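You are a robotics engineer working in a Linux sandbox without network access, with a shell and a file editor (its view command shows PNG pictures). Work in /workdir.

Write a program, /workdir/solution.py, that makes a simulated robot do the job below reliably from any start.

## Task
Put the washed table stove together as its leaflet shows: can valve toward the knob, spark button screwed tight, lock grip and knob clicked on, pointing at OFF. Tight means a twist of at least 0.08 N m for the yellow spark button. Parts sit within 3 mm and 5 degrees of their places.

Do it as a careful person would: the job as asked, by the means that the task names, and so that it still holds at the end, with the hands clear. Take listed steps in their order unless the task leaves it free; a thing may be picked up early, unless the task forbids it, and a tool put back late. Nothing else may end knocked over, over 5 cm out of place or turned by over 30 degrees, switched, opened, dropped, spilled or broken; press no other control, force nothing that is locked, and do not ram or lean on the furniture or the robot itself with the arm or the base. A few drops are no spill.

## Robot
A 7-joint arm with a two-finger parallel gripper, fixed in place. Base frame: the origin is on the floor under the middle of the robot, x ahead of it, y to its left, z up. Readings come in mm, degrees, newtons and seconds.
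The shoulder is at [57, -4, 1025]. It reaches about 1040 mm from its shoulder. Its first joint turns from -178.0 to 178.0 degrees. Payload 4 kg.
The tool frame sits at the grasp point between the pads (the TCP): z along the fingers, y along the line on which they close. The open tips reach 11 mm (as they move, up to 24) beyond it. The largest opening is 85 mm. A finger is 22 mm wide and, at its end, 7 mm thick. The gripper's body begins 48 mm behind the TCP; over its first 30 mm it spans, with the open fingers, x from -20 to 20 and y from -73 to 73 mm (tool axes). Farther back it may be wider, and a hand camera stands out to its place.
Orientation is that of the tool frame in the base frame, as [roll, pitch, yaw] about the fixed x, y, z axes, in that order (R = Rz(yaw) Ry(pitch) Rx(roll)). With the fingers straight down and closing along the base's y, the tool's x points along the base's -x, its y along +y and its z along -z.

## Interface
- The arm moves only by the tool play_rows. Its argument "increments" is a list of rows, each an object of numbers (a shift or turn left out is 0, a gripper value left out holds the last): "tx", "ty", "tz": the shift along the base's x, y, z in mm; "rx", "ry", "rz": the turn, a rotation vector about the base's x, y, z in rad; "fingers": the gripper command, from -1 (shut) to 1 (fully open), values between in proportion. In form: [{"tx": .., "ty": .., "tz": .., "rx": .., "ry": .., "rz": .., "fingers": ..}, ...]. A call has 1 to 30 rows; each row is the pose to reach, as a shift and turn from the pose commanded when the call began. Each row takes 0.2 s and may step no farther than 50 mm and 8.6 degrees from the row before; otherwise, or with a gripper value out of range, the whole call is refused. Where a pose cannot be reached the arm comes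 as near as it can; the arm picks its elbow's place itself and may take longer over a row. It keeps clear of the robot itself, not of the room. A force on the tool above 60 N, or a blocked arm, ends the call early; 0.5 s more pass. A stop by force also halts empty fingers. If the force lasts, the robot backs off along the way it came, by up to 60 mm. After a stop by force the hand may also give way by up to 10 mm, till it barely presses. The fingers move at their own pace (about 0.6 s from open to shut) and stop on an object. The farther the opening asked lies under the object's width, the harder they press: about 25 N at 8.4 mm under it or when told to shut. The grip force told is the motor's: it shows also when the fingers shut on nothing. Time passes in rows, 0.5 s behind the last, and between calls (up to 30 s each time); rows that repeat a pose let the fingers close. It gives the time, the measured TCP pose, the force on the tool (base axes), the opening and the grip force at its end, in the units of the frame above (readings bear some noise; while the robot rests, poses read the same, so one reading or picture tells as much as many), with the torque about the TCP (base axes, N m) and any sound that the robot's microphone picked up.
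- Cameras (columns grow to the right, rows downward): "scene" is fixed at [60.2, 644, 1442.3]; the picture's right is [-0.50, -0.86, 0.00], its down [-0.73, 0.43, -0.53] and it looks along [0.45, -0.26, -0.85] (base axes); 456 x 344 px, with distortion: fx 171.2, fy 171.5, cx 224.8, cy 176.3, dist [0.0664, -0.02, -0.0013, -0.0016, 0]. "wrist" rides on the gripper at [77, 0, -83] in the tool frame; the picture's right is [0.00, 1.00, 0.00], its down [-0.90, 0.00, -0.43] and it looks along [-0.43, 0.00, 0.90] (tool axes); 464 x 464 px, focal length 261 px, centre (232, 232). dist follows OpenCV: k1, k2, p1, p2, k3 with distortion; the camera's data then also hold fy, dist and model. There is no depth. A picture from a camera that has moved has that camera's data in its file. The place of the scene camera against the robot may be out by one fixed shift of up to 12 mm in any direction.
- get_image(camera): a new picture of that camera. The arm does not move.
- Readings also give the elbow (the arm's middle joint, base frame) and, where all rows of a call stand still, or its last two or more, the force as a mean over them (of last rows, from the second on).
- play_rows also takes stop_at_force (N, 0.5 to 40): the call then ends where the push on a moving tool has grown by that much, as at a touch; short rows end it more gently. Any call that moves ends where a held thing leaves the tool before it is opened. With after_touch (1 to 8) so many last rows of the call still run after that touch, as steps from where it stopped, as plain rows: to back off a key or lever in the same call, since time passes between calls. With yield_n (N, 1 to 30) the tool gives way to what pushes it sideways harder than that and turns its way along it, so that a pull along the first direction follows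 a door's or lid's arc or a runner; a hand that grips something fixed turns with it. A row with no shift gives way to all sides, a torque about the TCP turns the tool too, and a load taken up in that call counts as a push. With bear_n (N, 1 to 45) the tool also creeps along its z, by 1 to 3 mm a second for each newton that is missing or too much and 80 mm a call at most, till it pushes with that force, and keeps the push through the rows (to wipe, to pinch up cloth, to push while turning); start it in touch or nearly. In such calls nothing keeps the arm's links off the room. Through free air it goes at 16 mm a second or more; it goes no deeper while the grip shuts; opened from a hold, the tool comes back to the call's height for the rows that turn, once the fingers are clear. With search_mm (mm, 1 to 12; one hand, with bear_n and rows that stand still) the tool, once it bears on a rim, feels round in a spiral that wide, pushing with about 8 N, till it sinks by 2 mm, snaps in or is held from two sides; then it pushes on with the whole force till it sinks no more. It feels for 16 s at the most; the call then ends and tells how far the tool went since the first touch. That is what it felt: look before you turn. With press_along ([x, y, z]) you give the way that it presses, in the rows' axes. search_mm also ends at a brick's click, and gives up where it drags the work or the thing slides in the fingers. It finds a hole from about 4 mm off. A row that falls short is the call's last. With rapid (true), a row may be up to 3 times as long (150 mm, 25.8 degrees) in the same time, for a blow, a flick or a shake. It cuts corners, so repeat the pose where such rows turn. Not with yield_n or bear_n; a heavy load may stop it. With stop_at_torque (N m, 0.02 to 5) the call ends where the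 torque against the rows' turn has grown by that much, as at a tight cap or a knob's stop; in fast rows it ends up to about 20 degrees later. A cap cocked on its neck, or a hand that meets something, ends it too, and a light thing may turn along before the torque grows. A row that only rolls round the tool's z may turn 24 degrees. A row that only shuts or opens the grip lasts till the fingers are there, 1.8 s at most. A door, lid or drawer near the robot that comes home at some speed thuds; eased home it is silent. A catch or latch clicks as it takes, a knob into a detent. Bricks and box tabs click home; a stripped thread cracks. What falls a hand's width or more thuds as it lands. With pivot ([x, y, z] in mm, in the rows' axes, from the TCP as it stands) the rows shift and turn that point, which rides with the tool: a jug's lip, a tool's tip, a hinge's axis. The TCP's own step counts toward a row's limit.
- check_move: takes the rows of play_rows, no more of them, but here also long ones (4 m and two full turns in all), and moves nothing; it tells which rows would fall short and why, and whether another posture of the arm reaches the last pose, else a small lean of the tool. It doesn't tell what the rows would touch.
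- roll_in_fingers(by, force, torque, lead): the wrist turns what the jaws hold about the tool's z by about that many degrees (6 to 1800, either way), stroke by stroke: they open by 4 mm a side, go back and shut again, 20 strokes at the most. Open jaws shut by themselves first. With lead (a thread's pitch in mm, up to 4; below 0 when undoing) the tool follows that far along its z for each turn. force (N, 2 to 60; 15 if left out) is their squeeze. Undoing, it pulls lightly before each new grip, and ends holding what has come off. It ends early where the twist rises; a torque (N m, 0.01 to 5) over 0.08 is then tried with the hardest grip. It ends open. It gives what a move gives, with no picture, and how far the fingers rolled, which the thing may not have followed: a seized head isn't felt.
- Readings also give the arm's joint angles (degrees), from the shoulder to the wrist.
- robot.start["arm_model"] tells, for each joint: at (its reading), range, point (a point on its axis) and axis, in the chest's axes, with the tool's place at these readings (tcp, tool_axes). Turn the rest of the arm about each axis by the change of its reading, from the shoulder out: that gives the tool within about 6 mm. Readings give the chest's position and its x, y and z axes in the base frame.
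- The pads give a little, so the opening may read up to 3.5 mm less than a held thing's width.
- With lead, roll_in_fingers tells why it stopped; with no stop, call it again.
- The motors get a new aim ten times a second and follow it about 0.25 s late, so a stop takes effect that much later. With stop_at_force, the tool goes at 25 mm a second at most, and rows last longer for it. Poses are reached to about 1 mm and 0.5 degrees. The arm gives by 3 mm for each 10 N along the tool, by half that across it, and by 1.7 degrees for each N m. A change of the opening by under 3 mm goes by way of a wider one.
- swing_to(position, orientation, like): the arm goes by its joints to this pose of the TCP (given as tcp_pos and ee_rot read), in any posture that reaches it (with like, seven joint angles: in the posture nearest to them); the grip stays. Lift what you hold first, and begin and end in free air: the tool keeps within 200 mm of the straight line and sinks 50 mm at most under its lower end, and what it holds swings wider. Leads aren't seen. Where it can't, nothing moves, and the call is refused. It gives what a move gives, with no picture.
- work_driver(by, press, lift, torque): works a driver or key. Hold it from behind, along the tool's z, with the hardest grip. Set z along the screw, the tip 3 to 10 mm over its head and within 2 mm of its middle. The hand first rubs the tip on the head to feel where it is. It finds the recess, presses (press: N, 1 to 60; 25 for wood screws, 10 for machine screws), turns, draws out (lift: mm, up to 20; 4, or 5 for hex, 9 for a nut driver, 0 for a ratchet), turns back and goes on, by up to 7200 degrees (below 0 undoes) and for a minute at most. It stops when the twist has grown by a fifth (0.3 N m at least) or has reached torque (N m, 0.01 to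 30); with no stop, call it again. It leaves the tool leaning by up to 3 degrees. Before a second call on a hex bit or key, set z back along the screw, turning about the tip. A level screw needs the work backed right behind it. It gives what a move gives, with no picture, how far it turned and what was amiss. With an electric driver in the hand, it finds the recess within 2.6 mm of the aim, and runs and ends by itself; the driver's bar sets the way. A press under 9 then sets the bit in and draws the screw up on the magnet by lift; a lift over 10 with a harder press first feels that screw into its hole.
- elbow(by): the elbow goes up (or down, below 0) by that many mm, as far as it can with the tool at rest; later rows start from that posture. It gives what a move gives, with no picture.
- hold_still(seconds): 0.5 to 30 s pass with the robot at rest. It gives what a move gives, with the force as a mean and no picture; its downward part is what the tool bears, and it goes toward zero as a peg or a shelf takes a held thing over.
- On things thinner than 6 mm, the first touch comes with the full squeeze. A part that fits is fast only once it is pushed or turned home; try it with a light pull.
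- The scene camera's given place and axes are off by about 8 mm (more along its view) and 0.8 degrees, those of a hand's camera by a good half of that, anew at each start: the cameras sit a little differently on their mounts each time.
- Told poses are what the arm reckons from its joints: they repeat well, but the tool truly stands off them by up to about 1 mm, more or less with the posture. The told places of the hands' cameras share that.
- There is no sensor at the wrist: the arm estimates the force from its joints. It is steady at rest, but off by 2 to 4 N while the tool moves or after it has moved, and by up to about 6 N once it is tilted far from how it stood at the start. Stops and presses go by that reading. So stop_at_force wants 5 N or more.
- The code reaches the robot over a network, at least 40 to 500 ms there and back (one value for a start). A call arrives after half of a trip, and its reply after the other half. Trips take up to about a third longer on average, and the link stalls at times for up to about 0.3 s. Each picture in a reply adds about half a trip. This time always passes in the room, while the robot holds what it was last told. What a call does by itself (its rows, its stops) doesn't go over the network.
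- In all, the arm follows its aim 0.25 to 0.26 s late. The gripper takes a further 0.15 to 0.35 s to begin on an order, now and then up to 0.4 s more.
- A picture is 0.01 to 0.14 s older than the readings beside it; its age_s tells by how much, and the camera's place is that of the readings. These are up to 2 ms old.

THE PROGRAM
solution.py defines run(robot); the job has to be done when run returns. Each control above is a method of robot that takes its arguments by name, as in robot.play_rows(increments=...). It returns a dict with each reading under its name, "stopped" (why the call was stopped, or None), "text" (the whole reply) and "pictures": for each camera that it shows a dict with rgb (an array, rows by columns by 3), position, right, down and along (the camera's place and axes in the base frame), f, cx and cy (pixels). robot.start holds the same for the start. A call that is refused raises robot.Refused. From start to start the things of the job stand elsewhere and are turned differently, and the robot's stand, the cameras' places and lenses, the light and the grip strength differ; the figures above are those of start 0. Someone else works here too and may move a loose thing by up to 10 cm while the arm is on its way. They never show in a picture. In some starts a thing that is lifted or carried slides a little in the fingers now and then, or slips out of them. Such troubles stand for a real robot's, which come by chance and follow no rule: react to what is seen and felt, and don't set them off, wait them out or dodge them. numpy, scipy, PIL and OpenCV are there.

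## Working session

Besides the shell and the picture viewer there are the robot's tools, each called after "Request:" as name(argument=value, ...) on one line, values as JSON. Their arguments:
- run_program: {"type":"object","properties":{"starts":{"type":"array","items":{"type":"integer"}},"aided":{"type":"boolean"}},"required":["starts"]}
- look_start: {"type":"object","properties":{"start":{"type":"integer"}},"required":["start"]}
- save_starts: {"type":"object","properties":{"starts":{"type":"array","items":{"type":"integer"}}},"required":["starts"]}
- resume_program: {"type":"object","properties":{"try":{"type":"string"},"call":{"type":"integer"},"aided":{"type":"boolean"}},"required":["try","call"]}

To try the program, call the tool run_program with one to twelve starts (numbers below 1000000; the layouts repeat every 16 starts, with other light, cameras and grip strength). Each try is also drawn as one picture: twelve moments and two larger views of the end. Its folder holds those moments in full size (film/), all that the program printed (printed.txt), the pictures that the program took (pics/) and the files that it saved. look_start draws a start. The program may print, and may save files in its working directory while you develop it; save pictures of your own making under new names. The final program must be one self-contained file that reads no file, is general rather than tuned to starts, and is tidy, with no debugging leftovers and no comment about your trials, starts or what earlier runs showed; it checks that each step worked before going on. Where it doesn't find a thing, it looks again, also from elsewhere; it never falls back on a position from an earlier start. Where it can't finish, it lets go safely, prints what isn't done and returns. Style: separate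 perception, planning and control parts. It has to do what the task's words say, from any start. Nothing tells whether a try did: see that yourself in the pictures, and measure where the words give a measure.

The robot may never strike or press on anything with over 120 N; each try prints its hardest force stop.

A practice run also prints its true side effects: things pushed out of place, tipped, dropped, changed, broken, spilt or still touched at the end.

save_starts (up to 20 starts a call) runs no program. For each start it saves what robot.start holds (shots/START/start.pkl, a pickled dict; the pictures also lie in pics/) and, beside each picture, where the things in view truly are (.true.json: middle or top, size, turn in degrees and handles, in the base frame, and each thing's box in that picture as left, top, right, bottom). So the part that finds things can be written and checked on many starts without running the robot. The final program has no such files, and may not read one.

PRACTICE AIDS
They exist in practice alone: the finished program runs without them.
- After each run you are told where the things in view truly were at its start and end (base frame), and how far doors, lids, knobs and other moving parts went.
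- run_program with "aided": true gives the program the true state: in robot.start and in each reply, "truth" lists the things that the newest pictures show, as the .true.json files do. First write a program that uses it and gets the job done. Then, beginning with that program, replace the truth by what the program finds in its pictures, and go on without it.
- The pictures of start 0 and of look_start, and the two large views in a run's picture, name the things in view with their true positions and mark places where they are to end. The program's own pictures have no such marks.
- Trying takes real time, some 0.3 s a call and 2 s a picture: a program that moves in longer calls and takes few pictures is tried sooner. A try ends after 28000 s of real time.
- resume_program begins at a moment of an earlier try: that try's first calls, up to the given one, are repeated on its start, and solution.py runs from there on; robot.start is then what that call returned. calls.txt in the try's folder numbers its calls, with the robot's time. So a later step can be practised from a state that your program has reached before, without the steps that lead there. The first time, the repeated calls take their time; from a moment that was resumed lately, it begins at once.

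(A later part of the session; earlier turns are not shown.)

```bash
cd /workdir && cat src/f_plan.py src/g_hand.py
```

```text
Grip = namedtuple("Grip", "tool touch width wide loose cost")
Grip.__doc__ = """The tool and the middle of its touch in the part's frame, the part's width there, the openings for
coming to the part and for leaving it, and how poor a grip it is."""
Seat = namedtuple("Seat", "host pose entry caught drops room lean cost", defaults=((0,), 4.0, 66.0, 0.0))
Seat.__doc__ = """A part's pose in the frame of the thing that bears it, how far it sinks into that place, the height
under which it is caught in it, the heights from which it may be let go where the fingers cannot follow it, the most
room that they can have there, and how far they may lean."""
Plan = namedtuple("Plan", "cost thing grip seat drop")
UP = np.array([0.0, 0.0, 1.0])


def pinches(point, headings, tilts, width, cost=0.0, wide=None, corner=0.0):
    """Grips whose finger tips reach a point of the part. At heading 0 they close along the part's y.

    A tilted tip brings its lower corner to the point, if that is to lie so far off the tip's middle.
    """
    for heading, flip, tilt in itertools.product(headings, (0, 180), tilts):
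        tips = flat(*point, heading + flip) @ DOWN @ turn(y=tilt) @ shift(x=corner * np.clip(tilt / 20, -1, 1))
        yield Grip(tips @ shift(z=-tip_reach(width)), np.add(point, (0, 0, 5)), width, wide or min(width + 18, 85),
                   min(width + 5, 85), cost + (tilt / 40) ** 2)


def clasps(touch, headings, width, lean=(0, 0, 0), cost=0.8):
    """Grips from all round on a point of the part, for when it has fallen over; the pads' ends or corners hold it."""
    for heading, flip, tilt in itertools.product(headings, (0, 180), range(-180, 180, 10)):
        frame = shift(*touch) @ turn(*lean) @ turn(z=heading + flip) @ DOWN @ turn(y=tilt)
        for aside, depth, poor in ((0, 10, 0.0), (0, 4.5, 0.3), (-7, 4, 0.7), (7, 4, 0.7)):
            yield Grip(frame @ shift(aside, 0, depth - tip_reach(width)), np.array(touch), width, min(width + 18, 85),
                       width + 5, cost + poor)


def spread_of(most, step=5):
    return range(-most, most + 1, step)


def upright_grips(kind):
    all_round = range(0, 180, 15)
    if kind is PAN:
        yield from pinches((0, 0, PAN_FLOOR + 1.2), all_round, spread_of(45), 79, corner=8)
    elif kind is HEAD:
        yield from pinches((0, 0, 19), range(0, 180, 10), spread_of(65), 53.5)
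    elif kind is CAP:
        yield from pinches((0, 0, 7.5), all_round, spread_of(35), 51.5, corner=8)
    elif kind is RING:
        for heading in range(0, 360, 15):
            for height, cost in ((15, 0.0), (18, 0.6)):
                point = carry(turn(z=heading), (0, 42, height))
                yield from pinches(point, [heading], [*spread_of(30), -50, -40, 40, 50], 2.6, cost, wide=22)
    elif kind is SUPPORT:
        yield from pinches((11, 0, 28), [0], spread_of(50), 11.5)
    elif kind is CRADLE:
        for side, (height, cost) in itertools.product((-1, 1), ((8, 0.0), (12, 0.5))):
            yield from pinches((side * 28, 0, height), [0], spread_of(30), 76, cost)
            for end in (-32, 32):
                yield from pinches((side * 28, end, height), [0], spread_of(30), 12, cost + 0.5)
    elif kind is CAN:
        for heading, lean, height in itertools.product(range(0, 360, 15), range(50, 131, 5), (70, 80)):
            for flip in (0, 180):
                tips = flat(0, 0, height, heading) @ DOWN @ turn(y=lean) @ turn(z=flip) @ shift(z=7)
                yield Grip(tips @ shift(z=-tip_reach(65)), np.array([0, 0, height]), 65, 85, 70, 0.03 * (height - 70))
    elif kind is COVER:
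        yield from pinches((0, 0, 31), [90], spread_of(50), 12, corner=10)
        yield from pinches((0, 0, 32), [0], spread_of(50), 50, 0.7, corner=6)
    elif kind is BATTERY:
        yield from pinches((0, 0, 40), all_round, spread_of(40), 14, corner=6)
    elif kind is BUTTON:
        yield from pinches((0, 0, 14), all_round, [0], 27.6)
    elif kind is LOCK:
        yield from pinches((0, 0, 8), all_round, spread_of(30), 19.6, corner=6)
    elif kind is KNOB:
        yield from pinches((0, 0, 4), all_round, spread_of(30), 34, corner=6)


WAISTS = {HEAD: (27, 53.5), CAP: (10, 51.5), BATTERY: (41, 14), BUTTON: (14, 27.6), LOCK: (13, 19.6), KNOB: (8, 34)}


@functools.lru_cache(maxsize=None)
def grips_for(kind, fallen):
    grips = list(upright_grips(kind))
    if fallen and kind in WAISTS:
        grips += clasps((0, 0, WAISTS[kind][0]), range(0, 180, 30), WAISTS[kind][1])
    elif fallen and kind is SUPPORT:
        grips += [*clasps((12, 0, 27), [0], 11.5), *clasps((12, 0, 17), [90], 33.5),
                  *clasps((9, 0, 24), [0], 47.7, (90, 0, 0)), *clasps((0, 0, 40), [90], 57.5, cost=1.5)]
    return grips


def seats_for(kind, world, spins=24):
    """The free places that the leaflet has for this kind of part, in all the turns that are as good as each other."""
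    def host(wanted):
        return next(thing for thing in world.things if thing.kind is wanted)

    case, any_way = world.case, [turn(z=360 * k / spins) for k in range(spins)]
    if kind is PAN:
        return [Seat(case, flat(*BURNER_AT, DECK, yaw), 16, 3.5) for yaw in (0, 90, 180, 270)]
    if kind is HEAD:
        return [Seat(case, shift(*BURNER_AT, DECK) @ way, 16, 8) for way in any_way]
    if kind is CAP:
        return [Seat(host(HEAD), shift(z=28) @ way, 6, 3.2, room=0.5) for way in any_way]
    if kind is RING:
        return [Seat(host(PAN), shift(z=PAN_FLOOR) @ way, 6, 3.2, (0, 2, 4), 0.5) for way in any_way]
    if kind is SUPPORT:
        seats = [Seat(host(PAN), turn(z=yaw) @ shift(67.0, 0, PAN_FLOOR), 12, 6) for yaw in (45, 135, 225, 315)]
        return [seat for seat in seats if not any(thing.seat and gap(thing.pose, seated(seat)) < 10 for thing in world.things)]
    if kind is CRADLE:
        return [Seat(case, flat(*BAY_AT, BAY_FLOOR, yaw), 55, 15, (0, 4, 8, 12)) for yaw in (0, 180)]
    if kind is CAN:
        lying_in_bay = shift(*BAY_AT, 45.1) @ turn(x=90) @ shift(z=-64.8)
        return [Seat(case, lying_in_bay @ way, 52, 10, (0, 4, 7, 10), 1.0) for way in any_way]
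    if kind is COVER:
        return [Seat(case, flat(*BAY_AT, LEDGE, yaw), 26, 5) for yaw in (0, 180)]
    if kind is BATTERY:
        return [Seat(case, shift(*TUBE_AT, 30.5) @ way, 38, 15, (0, 2, 4, 8, 12), 2.0) for way in any_way]
    if kind is BUTTON:
        return [Seat(case, shift(*TUBE_AT, 58.5) @ way, 23, 9, lean=8) for way in any_way]
    if kind is LOCK:
        return [Seat(case, shift(*LOCK_AT, 58.5) @ way, 12, 2, lean=31) for way in any_way]
    return [Seat(case, flat(*KNOB_AT, 58.5, -90), 12, 2, lean=31)]


def seated(seat, drop=0.0):
    """The pose of a part in its seat, or so far above it."""
    return shift(z=drop) @ (seat.host.pose @ seat.pose if seat.host else seat.pose)


class Planner:
    """Chooses grips and ways that the arm can reach and that keep clear of everything on the table."""

    def __init__(self, arm, world):
        self.arm, self.world, self.failed = arm, world, []

    @staticmethod
    def clearance(tool, opening, things):
        return apart(*hand_bulk(round(opening)), tool, things)

    @staticmethod
    def risk(clearance, least, ample):
        return np.inf if clearance < least else 3 * max(0.0, (ample - clearance) / (ample - least)) ** 2

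    def strain(self, tool, rise):
        return max(self.arm.strain(tool), self.arm.strain(shift(z=rise) @ tool))

    def way_out(self, tool, opening, things):
        """How the open hand best leaves a pose, straight up or else back along its fingers, and its room on that way."""
        def room(way):
            return min(self.clearance(shift(*(way * far)) @ tool, opening, things) for far in (8, 18, 32))

        upward = room(UP)
        backward = room(-tool[:3, 2]) if upward < 1.0 else -np.inf
        return (-tool[:3, 2], backward) if backward > upward + 0.5 else (UP, upward)

    def table_risk(self, tool, grip):
        height = carry(tool, hand_bulk(round(grip.width))[1])[:, 2].min() - self.world.table
        room = self.world.room_for(carry(tool, hand_bulk(round(grip.wide))[1]))
        return np.inf if height < 1.0 else 0.15 * max(0.0, 15 - room)

    def pick_risk(self, thing, grip):
        tool, world = thing.pose @ grip.tool, self.world
        risk = self.table_risk(tool, grip) + sum(gap(tool, other) < 15 and angle_between(tool, other) < 25
                                                 for other in self.failed)
        if risk < np.inf:
            risk += self.risk(self.clearance(tool, grip.wide, [thing]), 0.2, 1.0)
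        if risk < np.inf:
            risk += self.risk(self.clearance(tool, grip.wide, world.all_but(thing)), 0.5, 8.0)
        return risk if risk == np.inf or self.way_out(tool, grip.wide, world.all_but())[1] > 0 else np.inf

    def place_risk(self, thing, plan):
        pose, grip, others = seated(plan.seat, plan.drop), plan.grip, self.world.all_but(thing)
        tool, least = pose @ grip.tool, min(0.0, plan.seat.room - 1.5)
        risk = self.table_risk(tool, grip)
        if risk < np.inf:
            risk += self.risk(min(self.clearance(tool, opening, others) for opening in (grip.width, grip.loose)),
                              least, plan.seat.room)
        return risk if risk == np.inf or self.way_out(tool, grip.loose, others + [Thing(thing.kind, pose)])[1] > least else np.inf

    def choose(self, thing, seats, most=9.0, held=None):
        """The cheapest way to grip a thing, unless it is held, and bring it to a seat; or None. Dear checks come last."""
        def reachable(plan):
            yield plan._replace(cost=plan.cost + self.strain(thing.pose @ plan.grip.tool, 50))

        def picked(plan):
            risk = self.pick_risk(thing, plan.grip)
            yield plan._replace(cost=plan.cost + risk)
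            if risk > 1.0:
                narrow = plan.grip._replace(wide=min(plan.grip.width + 8, 85))
                yield plan._replace(cost=plan.cost + 1.0 + self.pick_risk(thing, narrow), grip=narrow)

        def reached(plan):
            tools = goals @ plan.grip.tool
            for k in np.flatnonzero(-tools[:, 2, 2] > steepness):
                seat, key = seats[k], (plan.grip.width, *np.rint(tools[k, :3] * [20, 20, 20, 0.5] + 0.123).ravel())
                if key not in tried:
                    tried.add(key)
                    cost = plan.cost + seat.cost + self.strain(tools[k], seat.entry + 20)
                    yield from (plan._replace(cost=cost + 0.08 * drop, seat=seat, drop=drop) for drop in seat.drops)

        def placed(plan):
            yield plan._replace(cost=plan.cost + self.place_risk(thing, plan))

        if not seats:
            return None
        goals, steepness = np.array([seated(seat) for seat in seats]), np.cos(np.radians([seat.lean for seat in seats]))
        stages, order, tried = (reachable, picked, reached, placed), itertools.count(), set()
        grips = [held] if held else [grip for grip in grips_for(thing.kind, tilt_of(thing.pose) > 1)
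                                     if thing.pose[2] @ grip.tool[:, 2] < -0.3
                                     and (-goals[:, 2] @ grip.tool[:, 2] > steepness).any()]
        heap = sorted((grip.cost, next(order), 2 if held else 0, Plan(grip.cost, thing, grip, None, 0)) for grip in grips)
        while heap:
            _, _, stage, plan = heapq.heappop(heap)
            if stage == len(stages):
                return plan
            for better in stages[stage](plan):
                if better.cost < most:
                    heapq.heappush(heap, (better.cost, next(order), stage + 1, better))
        return None

    def spare_spots(self, thing):
        """A few free places on the table, well apart, those first where the arm is most at ease."""
        world, spots, chosen = self.world, [], []
        for x, y in itertools.product(range(-300, 451, 30), range(-275, 51, 25)):
            spot = world.on_table(*carry(world.case.pose, (x, y, 0))[:2])
            around = np.concatenate([carry(spot, circle(share * thing.kind.radius, z, 16)) for share, z in ((1, 8), (0.5, 1))])
            room = min(other.kind.shape.distance(carry(inverse(other.pose), around)).min() for other in world.all_but(thing))
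            on_ground = (world.ground @ [*spot[:2, 3], 1]).max() < -0.5 * thing.kind.radius
            if on_ground and min(room, world.room_for(around)) > 8:
                far = abs(np.linalg.norm(spot[:2, 3] - self.arm.shoulder[:2]) - 500)
                spots.append((far / 100 + self.risk(room, 0, 90), len(spots), spot))
        for _, _, spot in sorted(spots):
            if all(gap(spot, other) > 90 for other in chosen):
                chosen.append(spot)
        return chosen[:3]

    def homeward(self, thing):
        """The place where a thing first stood, as a list of one seat if it is still free."""
        free = thing.home is not None and apart(thing.kind.shape, thing.kind.skin, thing.home, self.world.all_but(thing)) > 3
        return [Seat(None, thing.home, 0, np.inf)] if free else []

    @staticmethod
    def layings(kind, pose, cost):
        """The seats on the table that leave a thing as at this pose, for all that can be seen."""
        spins = range(0, 360, 15) if kind.round and tilt_of(pose) > 1 else [0]
        return [Seat(None, pose @ turn(z=spin), 0, np.inf, cost=cost) for spin in spins]

    def stages(self, thing, seats, spot):
        """The ways to lay a thing on a spot from which new grips bring it to a seat, each with their cost."""
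        kind, pose, stages = thing.kind, thing.pose, []
        for rest in kind.rests:
            if tilt_of(rest) > min(tilt_of(pose) + 20, 120):
                continue
            goals, onward = seats + [stage for stage in stages if tilt_of(stage.pose) < tilt_of(rest) - 30], {}
            for yaw in range(0, 360, 30):
                thing.pose, alike = spot @ turn(z=yaw) @ rest, yaw if tilt_of(rest) > 1 else yaw % (kind.period or 1)
                if alike not in onward:
                    onward[alike] = self.choose(thing, goals, 6.0 if tilt_of(rest) < 1 else 11.0)
                if onward[alike]:
                    stages += self.layings(kind, thing.pose, onward[alike].cost + 2.5)
        thing.pose = pose
        return stages

    def detour(self, thing, seats):
        """The cheapest way to lay a thing on the table so that new grips can bring it to a seat, or None."""
        plans = (self.choose(thing, self.stages(thing, seats, spot), 20.0) for spot in self.spare_spots(thing))
        return next(filter(None, plans), None) or self.choose(thing, [home._replace(cost=8.0) for home in self.homeward(thing)
                                                                      if gap(home.pose, thing.pose) > 5], 20.0)

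    def aside(self, thing, held=None):
        """The cheapest way to get a thing to a free place on the table, or None."""
        seats = [seat for spot in self.spare_spots(thing) if held or gap(spot, thing.pose) > 80
                 for rest in thing.kind.rests for yaw in range(0, 360, 30)
                 for seat in self.layings(thing.kind, spot @ turn(z=yaw) @ rest, 1 + tilt_of(rest) / 20)]
        return self.choose(thing, seats + self.homeward(thing) * bool(held), 20.0, held)

    def next_move(self, kind):
        """The best plan that brings a part of this kind to its seat or nearer to it, or that makes room; else None."""
        world, seats = self.world, seats_for(kind, self.world)
        loose = [thing for thing in world.all_but(world.case) if not thing.seat and thing.kind is not STAND]
        things = [thing for thing in loose if thing.kind is kind]
        things = [thing for thing in things if thing.middle[2] > world.table + 50] or things
        if kind is SUPPORT:
            seats = [max(seats, key=lambda seat: np.linalg.norm(seated(seat)[:3, 3] - self.arm.shoulder))]
        plans = [self.choose(thing, seats) for thing in things if kind is not KNOB or tilt_of(thing.pose) < 50]
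        if min((plan.cost for plan in plans if plan), default=np.inf) > 3.0:
            plans += [self.detour(thing, seats) for thing in things]
        best = min(filter(None, plans), key=lambda plan: plan.cost, default=None)
        for thing in things * (not best):
            others = sorted((other for other in world.near(thing.middle, thing.kind.radius + 60, thing) if other in loose),
                            key=lambda other: np.linalg.norm(other.middle - thing.middle) - other.kind.radius)
            best = best or next(filter(None, map(self.aside, others)), None)
        return best

    def bulk(self, opening):
        """Points on the hand and its load, in the tool frame."""
        points, load = hand_bulk(round(opening))[1], self.world.load
        return np.r_[points, carry(load.held, load.thing.kind.skin)] if load else points

    def lift(self, tool, opening):
        """By how much the tool has to rise to be clear: with a load of what is near, else of all there is."""
        world, points = self.world, carry(tool, self.bulk(opening))
        lift = world.table + 25 - points[:, 2].min()
        for thing in world.all_but():
            corners = carry(thing.pose, thing.kind.corners)
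            low = points[points[:, 2] < corners[:, 2].max() + 15]
            if world.load and len(low):
                outline = ConvexHull(corners[:, :2]).equations
                low = low[(low[:, :2] @ outline[:, :2].T + outline[:, 2]).max(axis=1) < 35]
            if len(low):
                lift = max(lift, corners[:, 2].max() + 15 - low[:, 2].min())
        return max(lift, 0.0)

    def above(self, tool, opening):
        return self.arm.within_reach(shift(z=self.lift(tool, opening)) @ tool)

    def route(self, start, goal, opening):
        """Rows from the start to the goal that pass over the things and the obstacles on the way."""
        step = 27.0 if self.world.load else 42.0
        level = crossing(self.arm, start, goal, step - 4)
        places = np.array([pose[:2, 3] for pose in level])
        apart, lifts = np.linalg.norm(places[:, None] - places, axis=2), np.zeros(len(level))
        for _ in range(10):
            poses = [self.arm.within_reach(shift(z=lift) @ pose) for lift, pose in zip(lifts, level)]
            short = np.array([max(self.lift(pose, opening), 25 * (self.world.room_for(carry(pose, self.bulk(opening))) < 8))
                              for pose in poses])
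            if short.max() < 2:
                break
            lifts = (lifts + short - 0.6 * np.maximum(apart - 15, 0)).max(axis=1)
        return through([start] + poses + [goal], step + 6)


# ======================================================================================
# Control
# ======================================================================================

class Trouble(Exception):
    """A step did not go as planned."""


class Failure(Exception):
    """The job cannot be finished."""


class Hand:
    """Moves the tool through poses and keeps the newest readings."""

    def __init__(self, robot):
        self.robot, self.reading, self.sounds = robot, robot.start, []
        self.held_width, self.camera, self.bias = None, None, np.eye(4)

    @property
    def pose(self):
        return self.bias @ tool_pose(self.reading)

    @property
    def opening(self):
        return self.reading["width"]

    @property
    def force(self):
        return np.array(self.reading["wrist_force"], float)

    def call(self, control, **arguments):
        """Uses a control of the robot; returns why the robot stopped, or None."""
        try:
            self.reading = getattr(self.robot, control)(**arguments)
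        except self.robot.Refused as refusal:
            raise Trouble(f"the robot refused: {refusal}") from refusal
        self.sounds += str(self.reading.get("heard", "")).replace(",", " ").split()
        if self.held_width and ("left the tool" in str(self.reading["stopped"]) or self.opening < self.held_width / 2):
            self.held_width = None
            raise Trouble("it slipped out of the fingers")
        return self.reading["stopped"]

    def play(self, poses, opening=None, **options):
        """Plays the poses as rows; returns why the robot stopped, or None."""
        origin = self.pose
        for first in range(0, len(poses), 30):
            rows = []
            for pose in poses[first:first + 30]:
                change = np.r_[pose[:3, 3] - origin[:3, 3], np.radians(rotation_vector(pose @ inverse(origin)))]
                rows.append(dict(zip(("tx", "ty", "tz", "rx", "ry", "rz"), change.tolist())))
                if opening is not None:
                    rows[-1]["fingers"] = float(np.clip(opening / 42.5 - 1, -1, 1))
            stopped = self.call("play_rows", increments=rows, **options)
            origin = poses[first + len(rows) - 1]
            if "left the tool" in str(stopped):
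                nearest = min(range(first, first + len(rows)), key=lambda k: gap(poses[k], self.pose))
                return self.play(between(self.pose, poses[nearest]) + poses[nearest + 1:], opening, **options)
            if stopped or (first + 30 < len(poses) and gap(self.pose, origin) > 8):
                return stopped or "a row fell short"
        return None

    def follow(self, poses, opening=None):
        """Plays poses through free air."""
        stopped = self.play(poses, opening)
        if stopped:
            raise Trouble(stopped)

    def move(self, goal, step=25.0):
        self.follow(between(self.pose, goal, step) + [goal])

    def feel(self, goal, step, way=UP):
        """Sinks slowly to the goal from this way, or to a touch; returns why the robot stopped, or None."""
        start = shift(*(way * (self.pose[2, 3] - goal[2, 3]) / way[2])) @ goal
        return self.play(between(start, goal, step), stop_at_force=8.0)

    def open(self, opening):
        self.held_width = None
        self.play([self.pose] * 3, opening)

    def grip(self, width):
        """Shuts the fingers; returns whether they hold something of about this width."""
        self.play([self.pose] * 3, 0)
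        self.held_width = self.opening if max(width - 5, 1.0) < self.opening < width + 5 else None
        return self.held_width is not None

    def swing(self, goal, joints):
        angles = Rotation.from_matrix(goal[:3, :3]).as_euler("xyz", degrees=True)
        return self.call("swing_to", position=goal[:3, 3].tolist(), orientation=angles.tolist(), like=joints.tolist())

    def view(self, camera="wrist"):
        view = View(self.robot.get_image(camera=camera)["pictures"][camera], self.pose, self.opening)
        if camera == "wrist" and self.camera is not None:
            view.tool = view.told @ inverse(self.camera)
        return view
```

```bash
cd /workdir && cat tmp/o.py tmp/r2.py tmp/dev.py tmp/t16.py tmp/t17.py; ls runs | tail -12; ls runs/017_start2 runs/017_start2/pics | head -30; cat runs/017_start2/pics/$(ls runs/017_start2/pics | grep json | sed -n 8p); du -sh runs
```

```text
# o.py run idx,idx,.. cols size [cx,cy,r] : believed state AFTER the picture was used, laid over it
from dev import *
CAMS={}
def view_of(S,i):
    if id(S) not in CAMS: CAMS[id(S)]=reconcile([View(s,tool_of(s),85) for s in S[1:13]])
    v=View(S[i],tool_of(S[i]),S[i]['width']); v.tool=v.told@inverse(CAMS[id(S)][0]); return v
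def world_at(S,i,after=True):
    st=S[min(i+after,len(S)-1)]['state'] or S[-1]['state']; W=World(st['mount'],st['case']); W.table=st['table']
    for k,p,f in st['things']: W.things.append(Thing(KINDS[k],p)); W.things[-1].seat=f or None
    v=W.adopt(view_of(S,i))
    s0=S[i]['state']
    if s0 and s0['load'] is not None: W.things[s0['load']].seat=None; W.things[s0['load']].pose=v.tool@(st['held'] if st['load']==s0['load'] else s0['held'])
    return W,v
if __name__=='__main__':
    S=pickle.load(open(glob.glob(f'/workdir/runs/{sys.argv[1]}*')[0]+'/shots.pkl','rb')); size=int(sys.argv[4]); ims=[]
    cx,cy,r=map(float,sys.argv[5].split(',')) if len(sys.argv)>5 else (232,232,232)
    for i in map(int,sys.argv[2].split(',')):
        W,v=world_at(S,i); sc=size/(2*r); M=np.array([[sc,0,-(cx-r)*sc],[0,sc,-(cy-r)*sc]])
        im=cv2.warpAffine((255*(v.colour[:,:,::-1]/255)**.6).astype(np.uint8),M,(size,size),flags=cv2.INTER_CUBIC)
        for k,t in enumerate(W.all_but()):
            for q in Trace(v,v.camera,t.kind.shape,t.pose,W.hiders(t.middle,t),1).pixels:
                cv2.circle(im,tuple(((M@[*q,1])*16).astype(int).tolist()),16,[(255,255,0),(0,255,0),(255,0,255)][0 if k==0 else 1+(t.kind is SUPPORT)],-1,cv2.LINE_AA,4)
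        cv2.putText(im,f"{i} {S[i]['tag']}",(5,16),0,0.5,(0,255,255),1); ims.append(im)
    sheet(ims,int(sys.argv[3]))
import pickle,sys,cv2,numpy as np,glob
S=pickle.load(open(glob.glob(f'/workdir/runs/{sys.argv[1]}*')[0]+'/shots.pkl','rb'))
cx,cy,r=map(int,sys.argv[5].split(',')); size=int(sys.argv[4]); ims=[]
for i in map(int,sys.argv[2].split(',')):
    im=(255*(np.asarray(S[i]['rgb'])[:,:,::-1]/255.)**.6).astype(np.uint8)
    sc=size/(2*r); M=np.array([[sc,0,-(cx-r)*sc],[0,sc,-(cy-r)*sc]])
    im=cv2.warpAffine(im,M,(size,size),flags=cv2.INTER_CUBIC); cv2.putText(im,str(i),(5,16),0,.5,(0,255,255),1); ims.append(im)
c=int(sys.argv[3])
while len(ims)%c: ims.append(ims[0]*0)
cv2.imwrite('/workdir/tmp/v.png',np.vstack([np.hstack(ims[i:i+c]) for i in range(0,len(ims),c)]))
import pickle,sys,os,glob
for f in ('a_geo','b_shape','c_see','d_find','e_arm','f_plan'): exec(open(f'/workdir/src/{f}.py').read())
np.set_printoptions(precision=2,suppress=True,linewidth=200)
def tool_of(s):
    T=shift(*s['tcp_pos']); T[:3,:3]=Rotation.from_euler('xyz',s['ee_rot'],degrees=True).as_matrix(); return T
def loadv(run):
    V=[]
    for s in pickle.load(open(f'/workdir/runs/{run}/shots.pkl','rb')):
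        v=View(s,tool_of(s),s['width']); v.tag=s.get('tag'); v.truth=s.get('truth'); V.append(v)
    return V
def tpose(v,name,i=0):
    t=[t for t in v.truth if name in t['name']][i]; return flat(t['centre'][0],t['centre'][1],740,t['yaw'])
def overlay(v,cam,items,sc=3,crop=None,gam=.75,size=None):
    P=[Trace(v,cam,s,p,[],2).pixels for s,p in items]; A=np.concatenate(P)
    if not len(A): A=np.array([[0.,0],[463,463]])
    if crop is None:
        c=(A.min(0)+A.max(0))/2; r=(A.max(0)-A.min(0)).max()/2+10
    else: c=np.array(crop[:2]);r=crop[2]
    if size: sc=size/(2*r)
    n=int(size or 2*r*sc); M=np.array([[sc,0,-(c[0]-r)*sc],[0,sc,-(c[1]-r)*sc]])
    im=cv2.warpAffine((255*(v.colour[:,:,::-1]/255)**gam).astype(np.uint8),M,(n,n),flags=cv2.INTER_CUBIC)
    for q in A: cv2.circle(im,tuple(((M@[*q,1])*16).astype(int).tolist()),14,(0,255,0),-1,cv2.LINE_AA,4)
    return im
def sheet(ims,cols,fn='/workdir/tmp/v.png'):
    ims=list(ims)
    while len(ims)%cols: ims.append(ims[0]*0)
    cv2.imwrite(fn,np.vstack([np.hstack(ims[i:i+cols]) for i in range(0,len(ims),cols)]))
class Frozen:
    "keeps the sample counts of a shape builder fixed while its dimensions change"
    def __init__(s,build,d):
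        s.build=build; s.counts=[]; old=Shape.count
        def rec(self,l): n=old(self,l); s.counts.append(n); return n
        Shape.count=rec; s.full=build(d); Shape.count=old
    def __call__(s,d):
        it=iter(s.counts); old=Shape.count,Shape.solid
        Shape.count=lambda self,l: next(it); Shape.solid=lambda self,c: self
        r=s.build(d); Shape.count,Shape.solid=old; return r
def dimfit(build,dims,free,obs,poses,mounts,fitmount=False,reaches=(5,3,2,1.5,1.5),psig=(3,3,.3,.05,.05,2),dsig=3.,verbose=True,viewsig=.3):
    "obs: (view,pose key,mount key)"
    dims=dict(dims); pk=list(poses); mk=list(mounts) if fitmount else []; poses=dict(poses); mounts=dict(mounts)
    sig=np.r_[[dsig]*len(free),np.tile(psig,len(pk)),np.tile([5,5,5,.6,.6,.6],len(mk)),[viewsig]*3*len(obs)]; x=np.zeros(len(sig))
    def un(x):
        d=dict(dims); d.update({k:dims[k]+x[i] for i,k in enumerate(free)}); o=len(free)
        P={k:poses[k]@twist(x[o+6*i:o+6*i+6]) for i,k in enumerate(pk)}; o+=6*len(pk)
        M=dict(mounts); M.update({k:mounts[k]@twist(x[o+6*i:o+6*i+6]) for i,k in enumerate(mk)}); o+=6*len(mk)
        return d,P,M,[shift(*x[o+3*i:o+3*i+3])@v.told@M[m] for i,(v,p,m) in enumerate(obs)]
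    for r in reaches:
        d,P,M,C=un(x); F=Frozen(build,d)
        T=[Trace(v,c,F.full,P[p],[],r+1) for (v,p,m),c in zip(obs,C)]
        eyes=[(inverse(P[p])@c)[:3,3] for (v,p,m),c in zip(obs,C)]
        def off(x,sh=None):
            d,P,M,C=un(x); sh=sh or F(d)
            return np.concatenate([t.offsets(inverse(c)@P[p],sh.edges_from(e)[0][t.keep]) for t,(v,p,m),c,e in zip(T,obs,C,eyes)])
        J=np.array([off(x+.02*e,None if i<len(free) else F.full)/.02 for i,e in enumerate(np.eye(len(x)))]).T
        dx=np.zeros(len(x)); sp=np.cumsum([len(t.points) for t in T])[:-1]
        for it in range(8):
            e=J@dx; pw=[t.peaks(a,r/2) for t,a in zip(T,np.split(e,sp))]; y=np.concatenate([a for a,b in pw]); w=np.concatenate([b for a,b in pw])
            w=w/(1+((y-e)/(r/3))**2)**2/.5**2
            Hs=J.T@(J*w[:,None])+np.diag(1/sig**2); dx=np.linalg.solve(Hs,J.T@(w*y)-x/sig**2)
        x=x+dx
    d,P,M,C=un(x); sd=np.sqrt(np.diag(np.linalg.inv(Hs)))
    if verbose:
        print('rms',np.sqrt((w*(y-e)**2).sum()/w.sum()),'n',len(y),'inl',np.mean(abs(y-e)<.6))
        print(' '.join(f'{k}={d[k]:.2f}({sd[i]:.2f})' for i,k in enumerate(free)))
        for k in pk: print(k,P[k][:3,3],rotation_vector(P[k]))
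        for k in mk: print('mount',k,M[k][:3,3],rotation_vector(M[k]))
    return d,P,M,C
def rect(v,cam,plane,r,size=450,grid=10,gam=.75):
    g=(np.arange(size)+.5)/size*2*r-r; X,Y=np.meshgrid(g,-g)
    px=v.pixels(carry(inverse(cam)@plane,np.stack([X,Y,X*0],-1))).astype(np.float32)
    im=cv2.remap((255*(v.colour[:,:,::-1]/255)**gam).astype(np.uint8),px[...,0],px[...,1],cv2.INTER_CUBIC)
    for a in np.arange(-(r//grid)*grid,r,grid):
        for b in np.arange(-(r//grid)*grid,r,grid):
            cv2.circle(im,(int((a+r)/2/r*size),int((r-b)/2/r*size)),3 if a==0 and b==0 else 1,(0,0,255),-1)
    return im
def side(cam,p):
    d=p-cam[:3,3]; return shift(*p)@turn(z=np.degrees(np.arctan2(d[1],d[0]))-90)@turn(x=90)

def survey(n): return loadv(glob.glob(f'/workdir/runs/00[678]_start{n}')[0].split('/')[-1])
KEY={'pan':PAN,'burner head':HEAD,'burner cap':CAP,'wind ring':RING,'pot support':SUPPORT,'cradle':CRADLE,'gas can':CAN,'can cover':COVER,'battery':BATTERY,'spark':BUTTON,'lock grip':LOCK,'gas knob':KNOB,'stove case':CASE,'drying':STAND}
def truths(V):
    out=[]
    for v in V:
        for t in v.truth:
            for k,K in KEY.items():
                if k in t['name'] and not any(K is K2 and np.linalg.norm(np.subtract(t['centre'],t2['centre']))<5 for K2,t2 in out): out.append((K,t))
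    return out
KINDS={k.name:k for k in KEY.values()}
def world_of(n):
    m,c,th,corner,room=pickle.load(open('/workdir/tmp/worlds.pkl','rb'))[n]
    W=World(m,c); W.things=[Thing(KINDS[k],p) for k,p in th]; W.corner,W.room=corner,room
    W.ground=ConvexHull(np.concatenate([carry(t.pose,t.kind.corners)[:,:2] for t in W.all_but()])).equations
    return W,Planner(Arm(pickle.load(open(f'/workdir/shots/{n}/start.pkl','rb'))),W)
def twist_of(p): return np.r_[p[:3,3],rotation_vector(p)].round(1)+0.0
# general search on recorded views: run, picture indices, kind word, [nth thing]
from o import *
import time
def test(run,ids,word,point=None,nth=None,hide=True):
    S=pickle.load(open(glob.glob(f'/workdir/runs/{run}*')[0]+'/shots.pkl','rb')); CAMS.clear()
    W,_=world_at(S,ids[-1],False); V=[W.adopt(view_of(S,i)) for i in ids]
    c=[t for t in W.things if word in t.kind.name]; aim=V[1].camera; P=aim[:3,3]+aim[:3,2]*(780-aim[2,3])/aim[2,2] if point is None else np.array(point,float)
    th=min(c,key=lambda t:np.linalg.norm(t.middle-P)) if nth is None else c[nth]; th.lost=True; old=th.pose
    log=[]; ex=World.examine
    def spy(s,t,r,v): o=ex(s,t,r,v); log.append((round(float(o[0]),2),int(tilt_of(r)),int(tilt_of(o[1])),carry(o[1],t.kind.middle).round().astype(int).tolist())); return o
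    World.examine=spy; t=time.time(); ok=W.recover(th,V,P,[]); World.examine=ex
    tr=[t for v in ids for t in S[v]['truth'] or [] for k,K in KEY.items() if k in t['name'] and K is th.kind]; tr=min(tr,key=lambda t:np.linalg.norm(th.middle-t['centre'])) if tr else None
    print(run,word,ok,f'{time.time()-t:.1f}s',th.middle,'tilt',round(tilt_of(th.pose),1),'truth',tr and (tr['centre'],tr['tilt'])); print('    ',log[:7])
    return [overlay(v,v.camera,[(th.kind.shape,th.pose)],size=220) for v in V]
if __name__=='__main__':
    ims=test('016_start1',[22,23,22],'pan')+test('016_start2',[18,19,18],'pan')+test('016_start3',[39,40,39],'ring')
    for w in ('can cover','gas can','battery','spark','lock','knob'): ims+=test('017',[96,97,98],w)
    sheet(ims,6)
# nominal plans on all layouts
from dev import *
import time
STEPS=[PAN,HEAD,CAP,RING]+[SUPPORT]*4+[CRADLE,CAN,COVER,BATTERY,BUTTON,LOCK,KNOB]
for n in map(int,sys.argv[1:]):
    W,P=world_of(n); out=[]; t0=time.time()
    for t in W.things:
        if t.kind is HEAD and tilt_of(t.pose)>10: t.pose=t.pose@turn(z=np.degrees(np.arctan2(-t.pose[2,1],-t.pose[2,0])))
    for k in STEPS:
        for _ in range(4):
            p=P.next_move(k)
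            if not p: out.append(k.name[-5:]+':NONE'); break
            way=P.way_out(p.thing.pose@p.grip.tool,p.grip.wide,W.all_but())[0]
            out.append(f"{p.thing.kind.name[-5:]}:{p.cost:.1f}"+('' if p.seat.host else 'D')+('' if way[2]==1 else 'w')+('n' if p.grip.wide<min(p.grip.width+18,85) else '')); p.thing.pose=seated(p.seat)
            if p.seat.host: p.thing.seat=p.seat; break
    print(n,f'{time.time()-t0:.0f}s',' '.join(out),flush=True)
009_start8
010_start8
011_start8
012_start8
013_start8
014_start8
015_start8
016_start1
016_start2
016_start3
016_start4
017_start2
runs/017_start2:
calls.txt
film
film.png
log.txt
pics
printed.txt
shots.pkl
solution.py
states.pkl

runs/017_start2/pics:
000_scene.json
000_scene.png
000_wrist.json
000_wrist.png
001_scene.json
001_scene.png
004_wrist.json
004_wrist.png
007_wrist.json
007_wrist.png
009_wrist.json
009_wrist.png
012_wrist.json
012_wrist.png
014_wrist.json
014_wrist.png
017_wrist.json
017_wrist.png
{"position": [194.2, 613.4, 1056.5], "right": [0.7726, -0.3846, 0.5052], "down": [-0.4486, -0.8937, 0.0058], "along": [0.4493, -0.2311, -0.863], "f": 261.0, "cx": 232.0, "cy": 232.0, "age_s": 0.041}899M	runs
```

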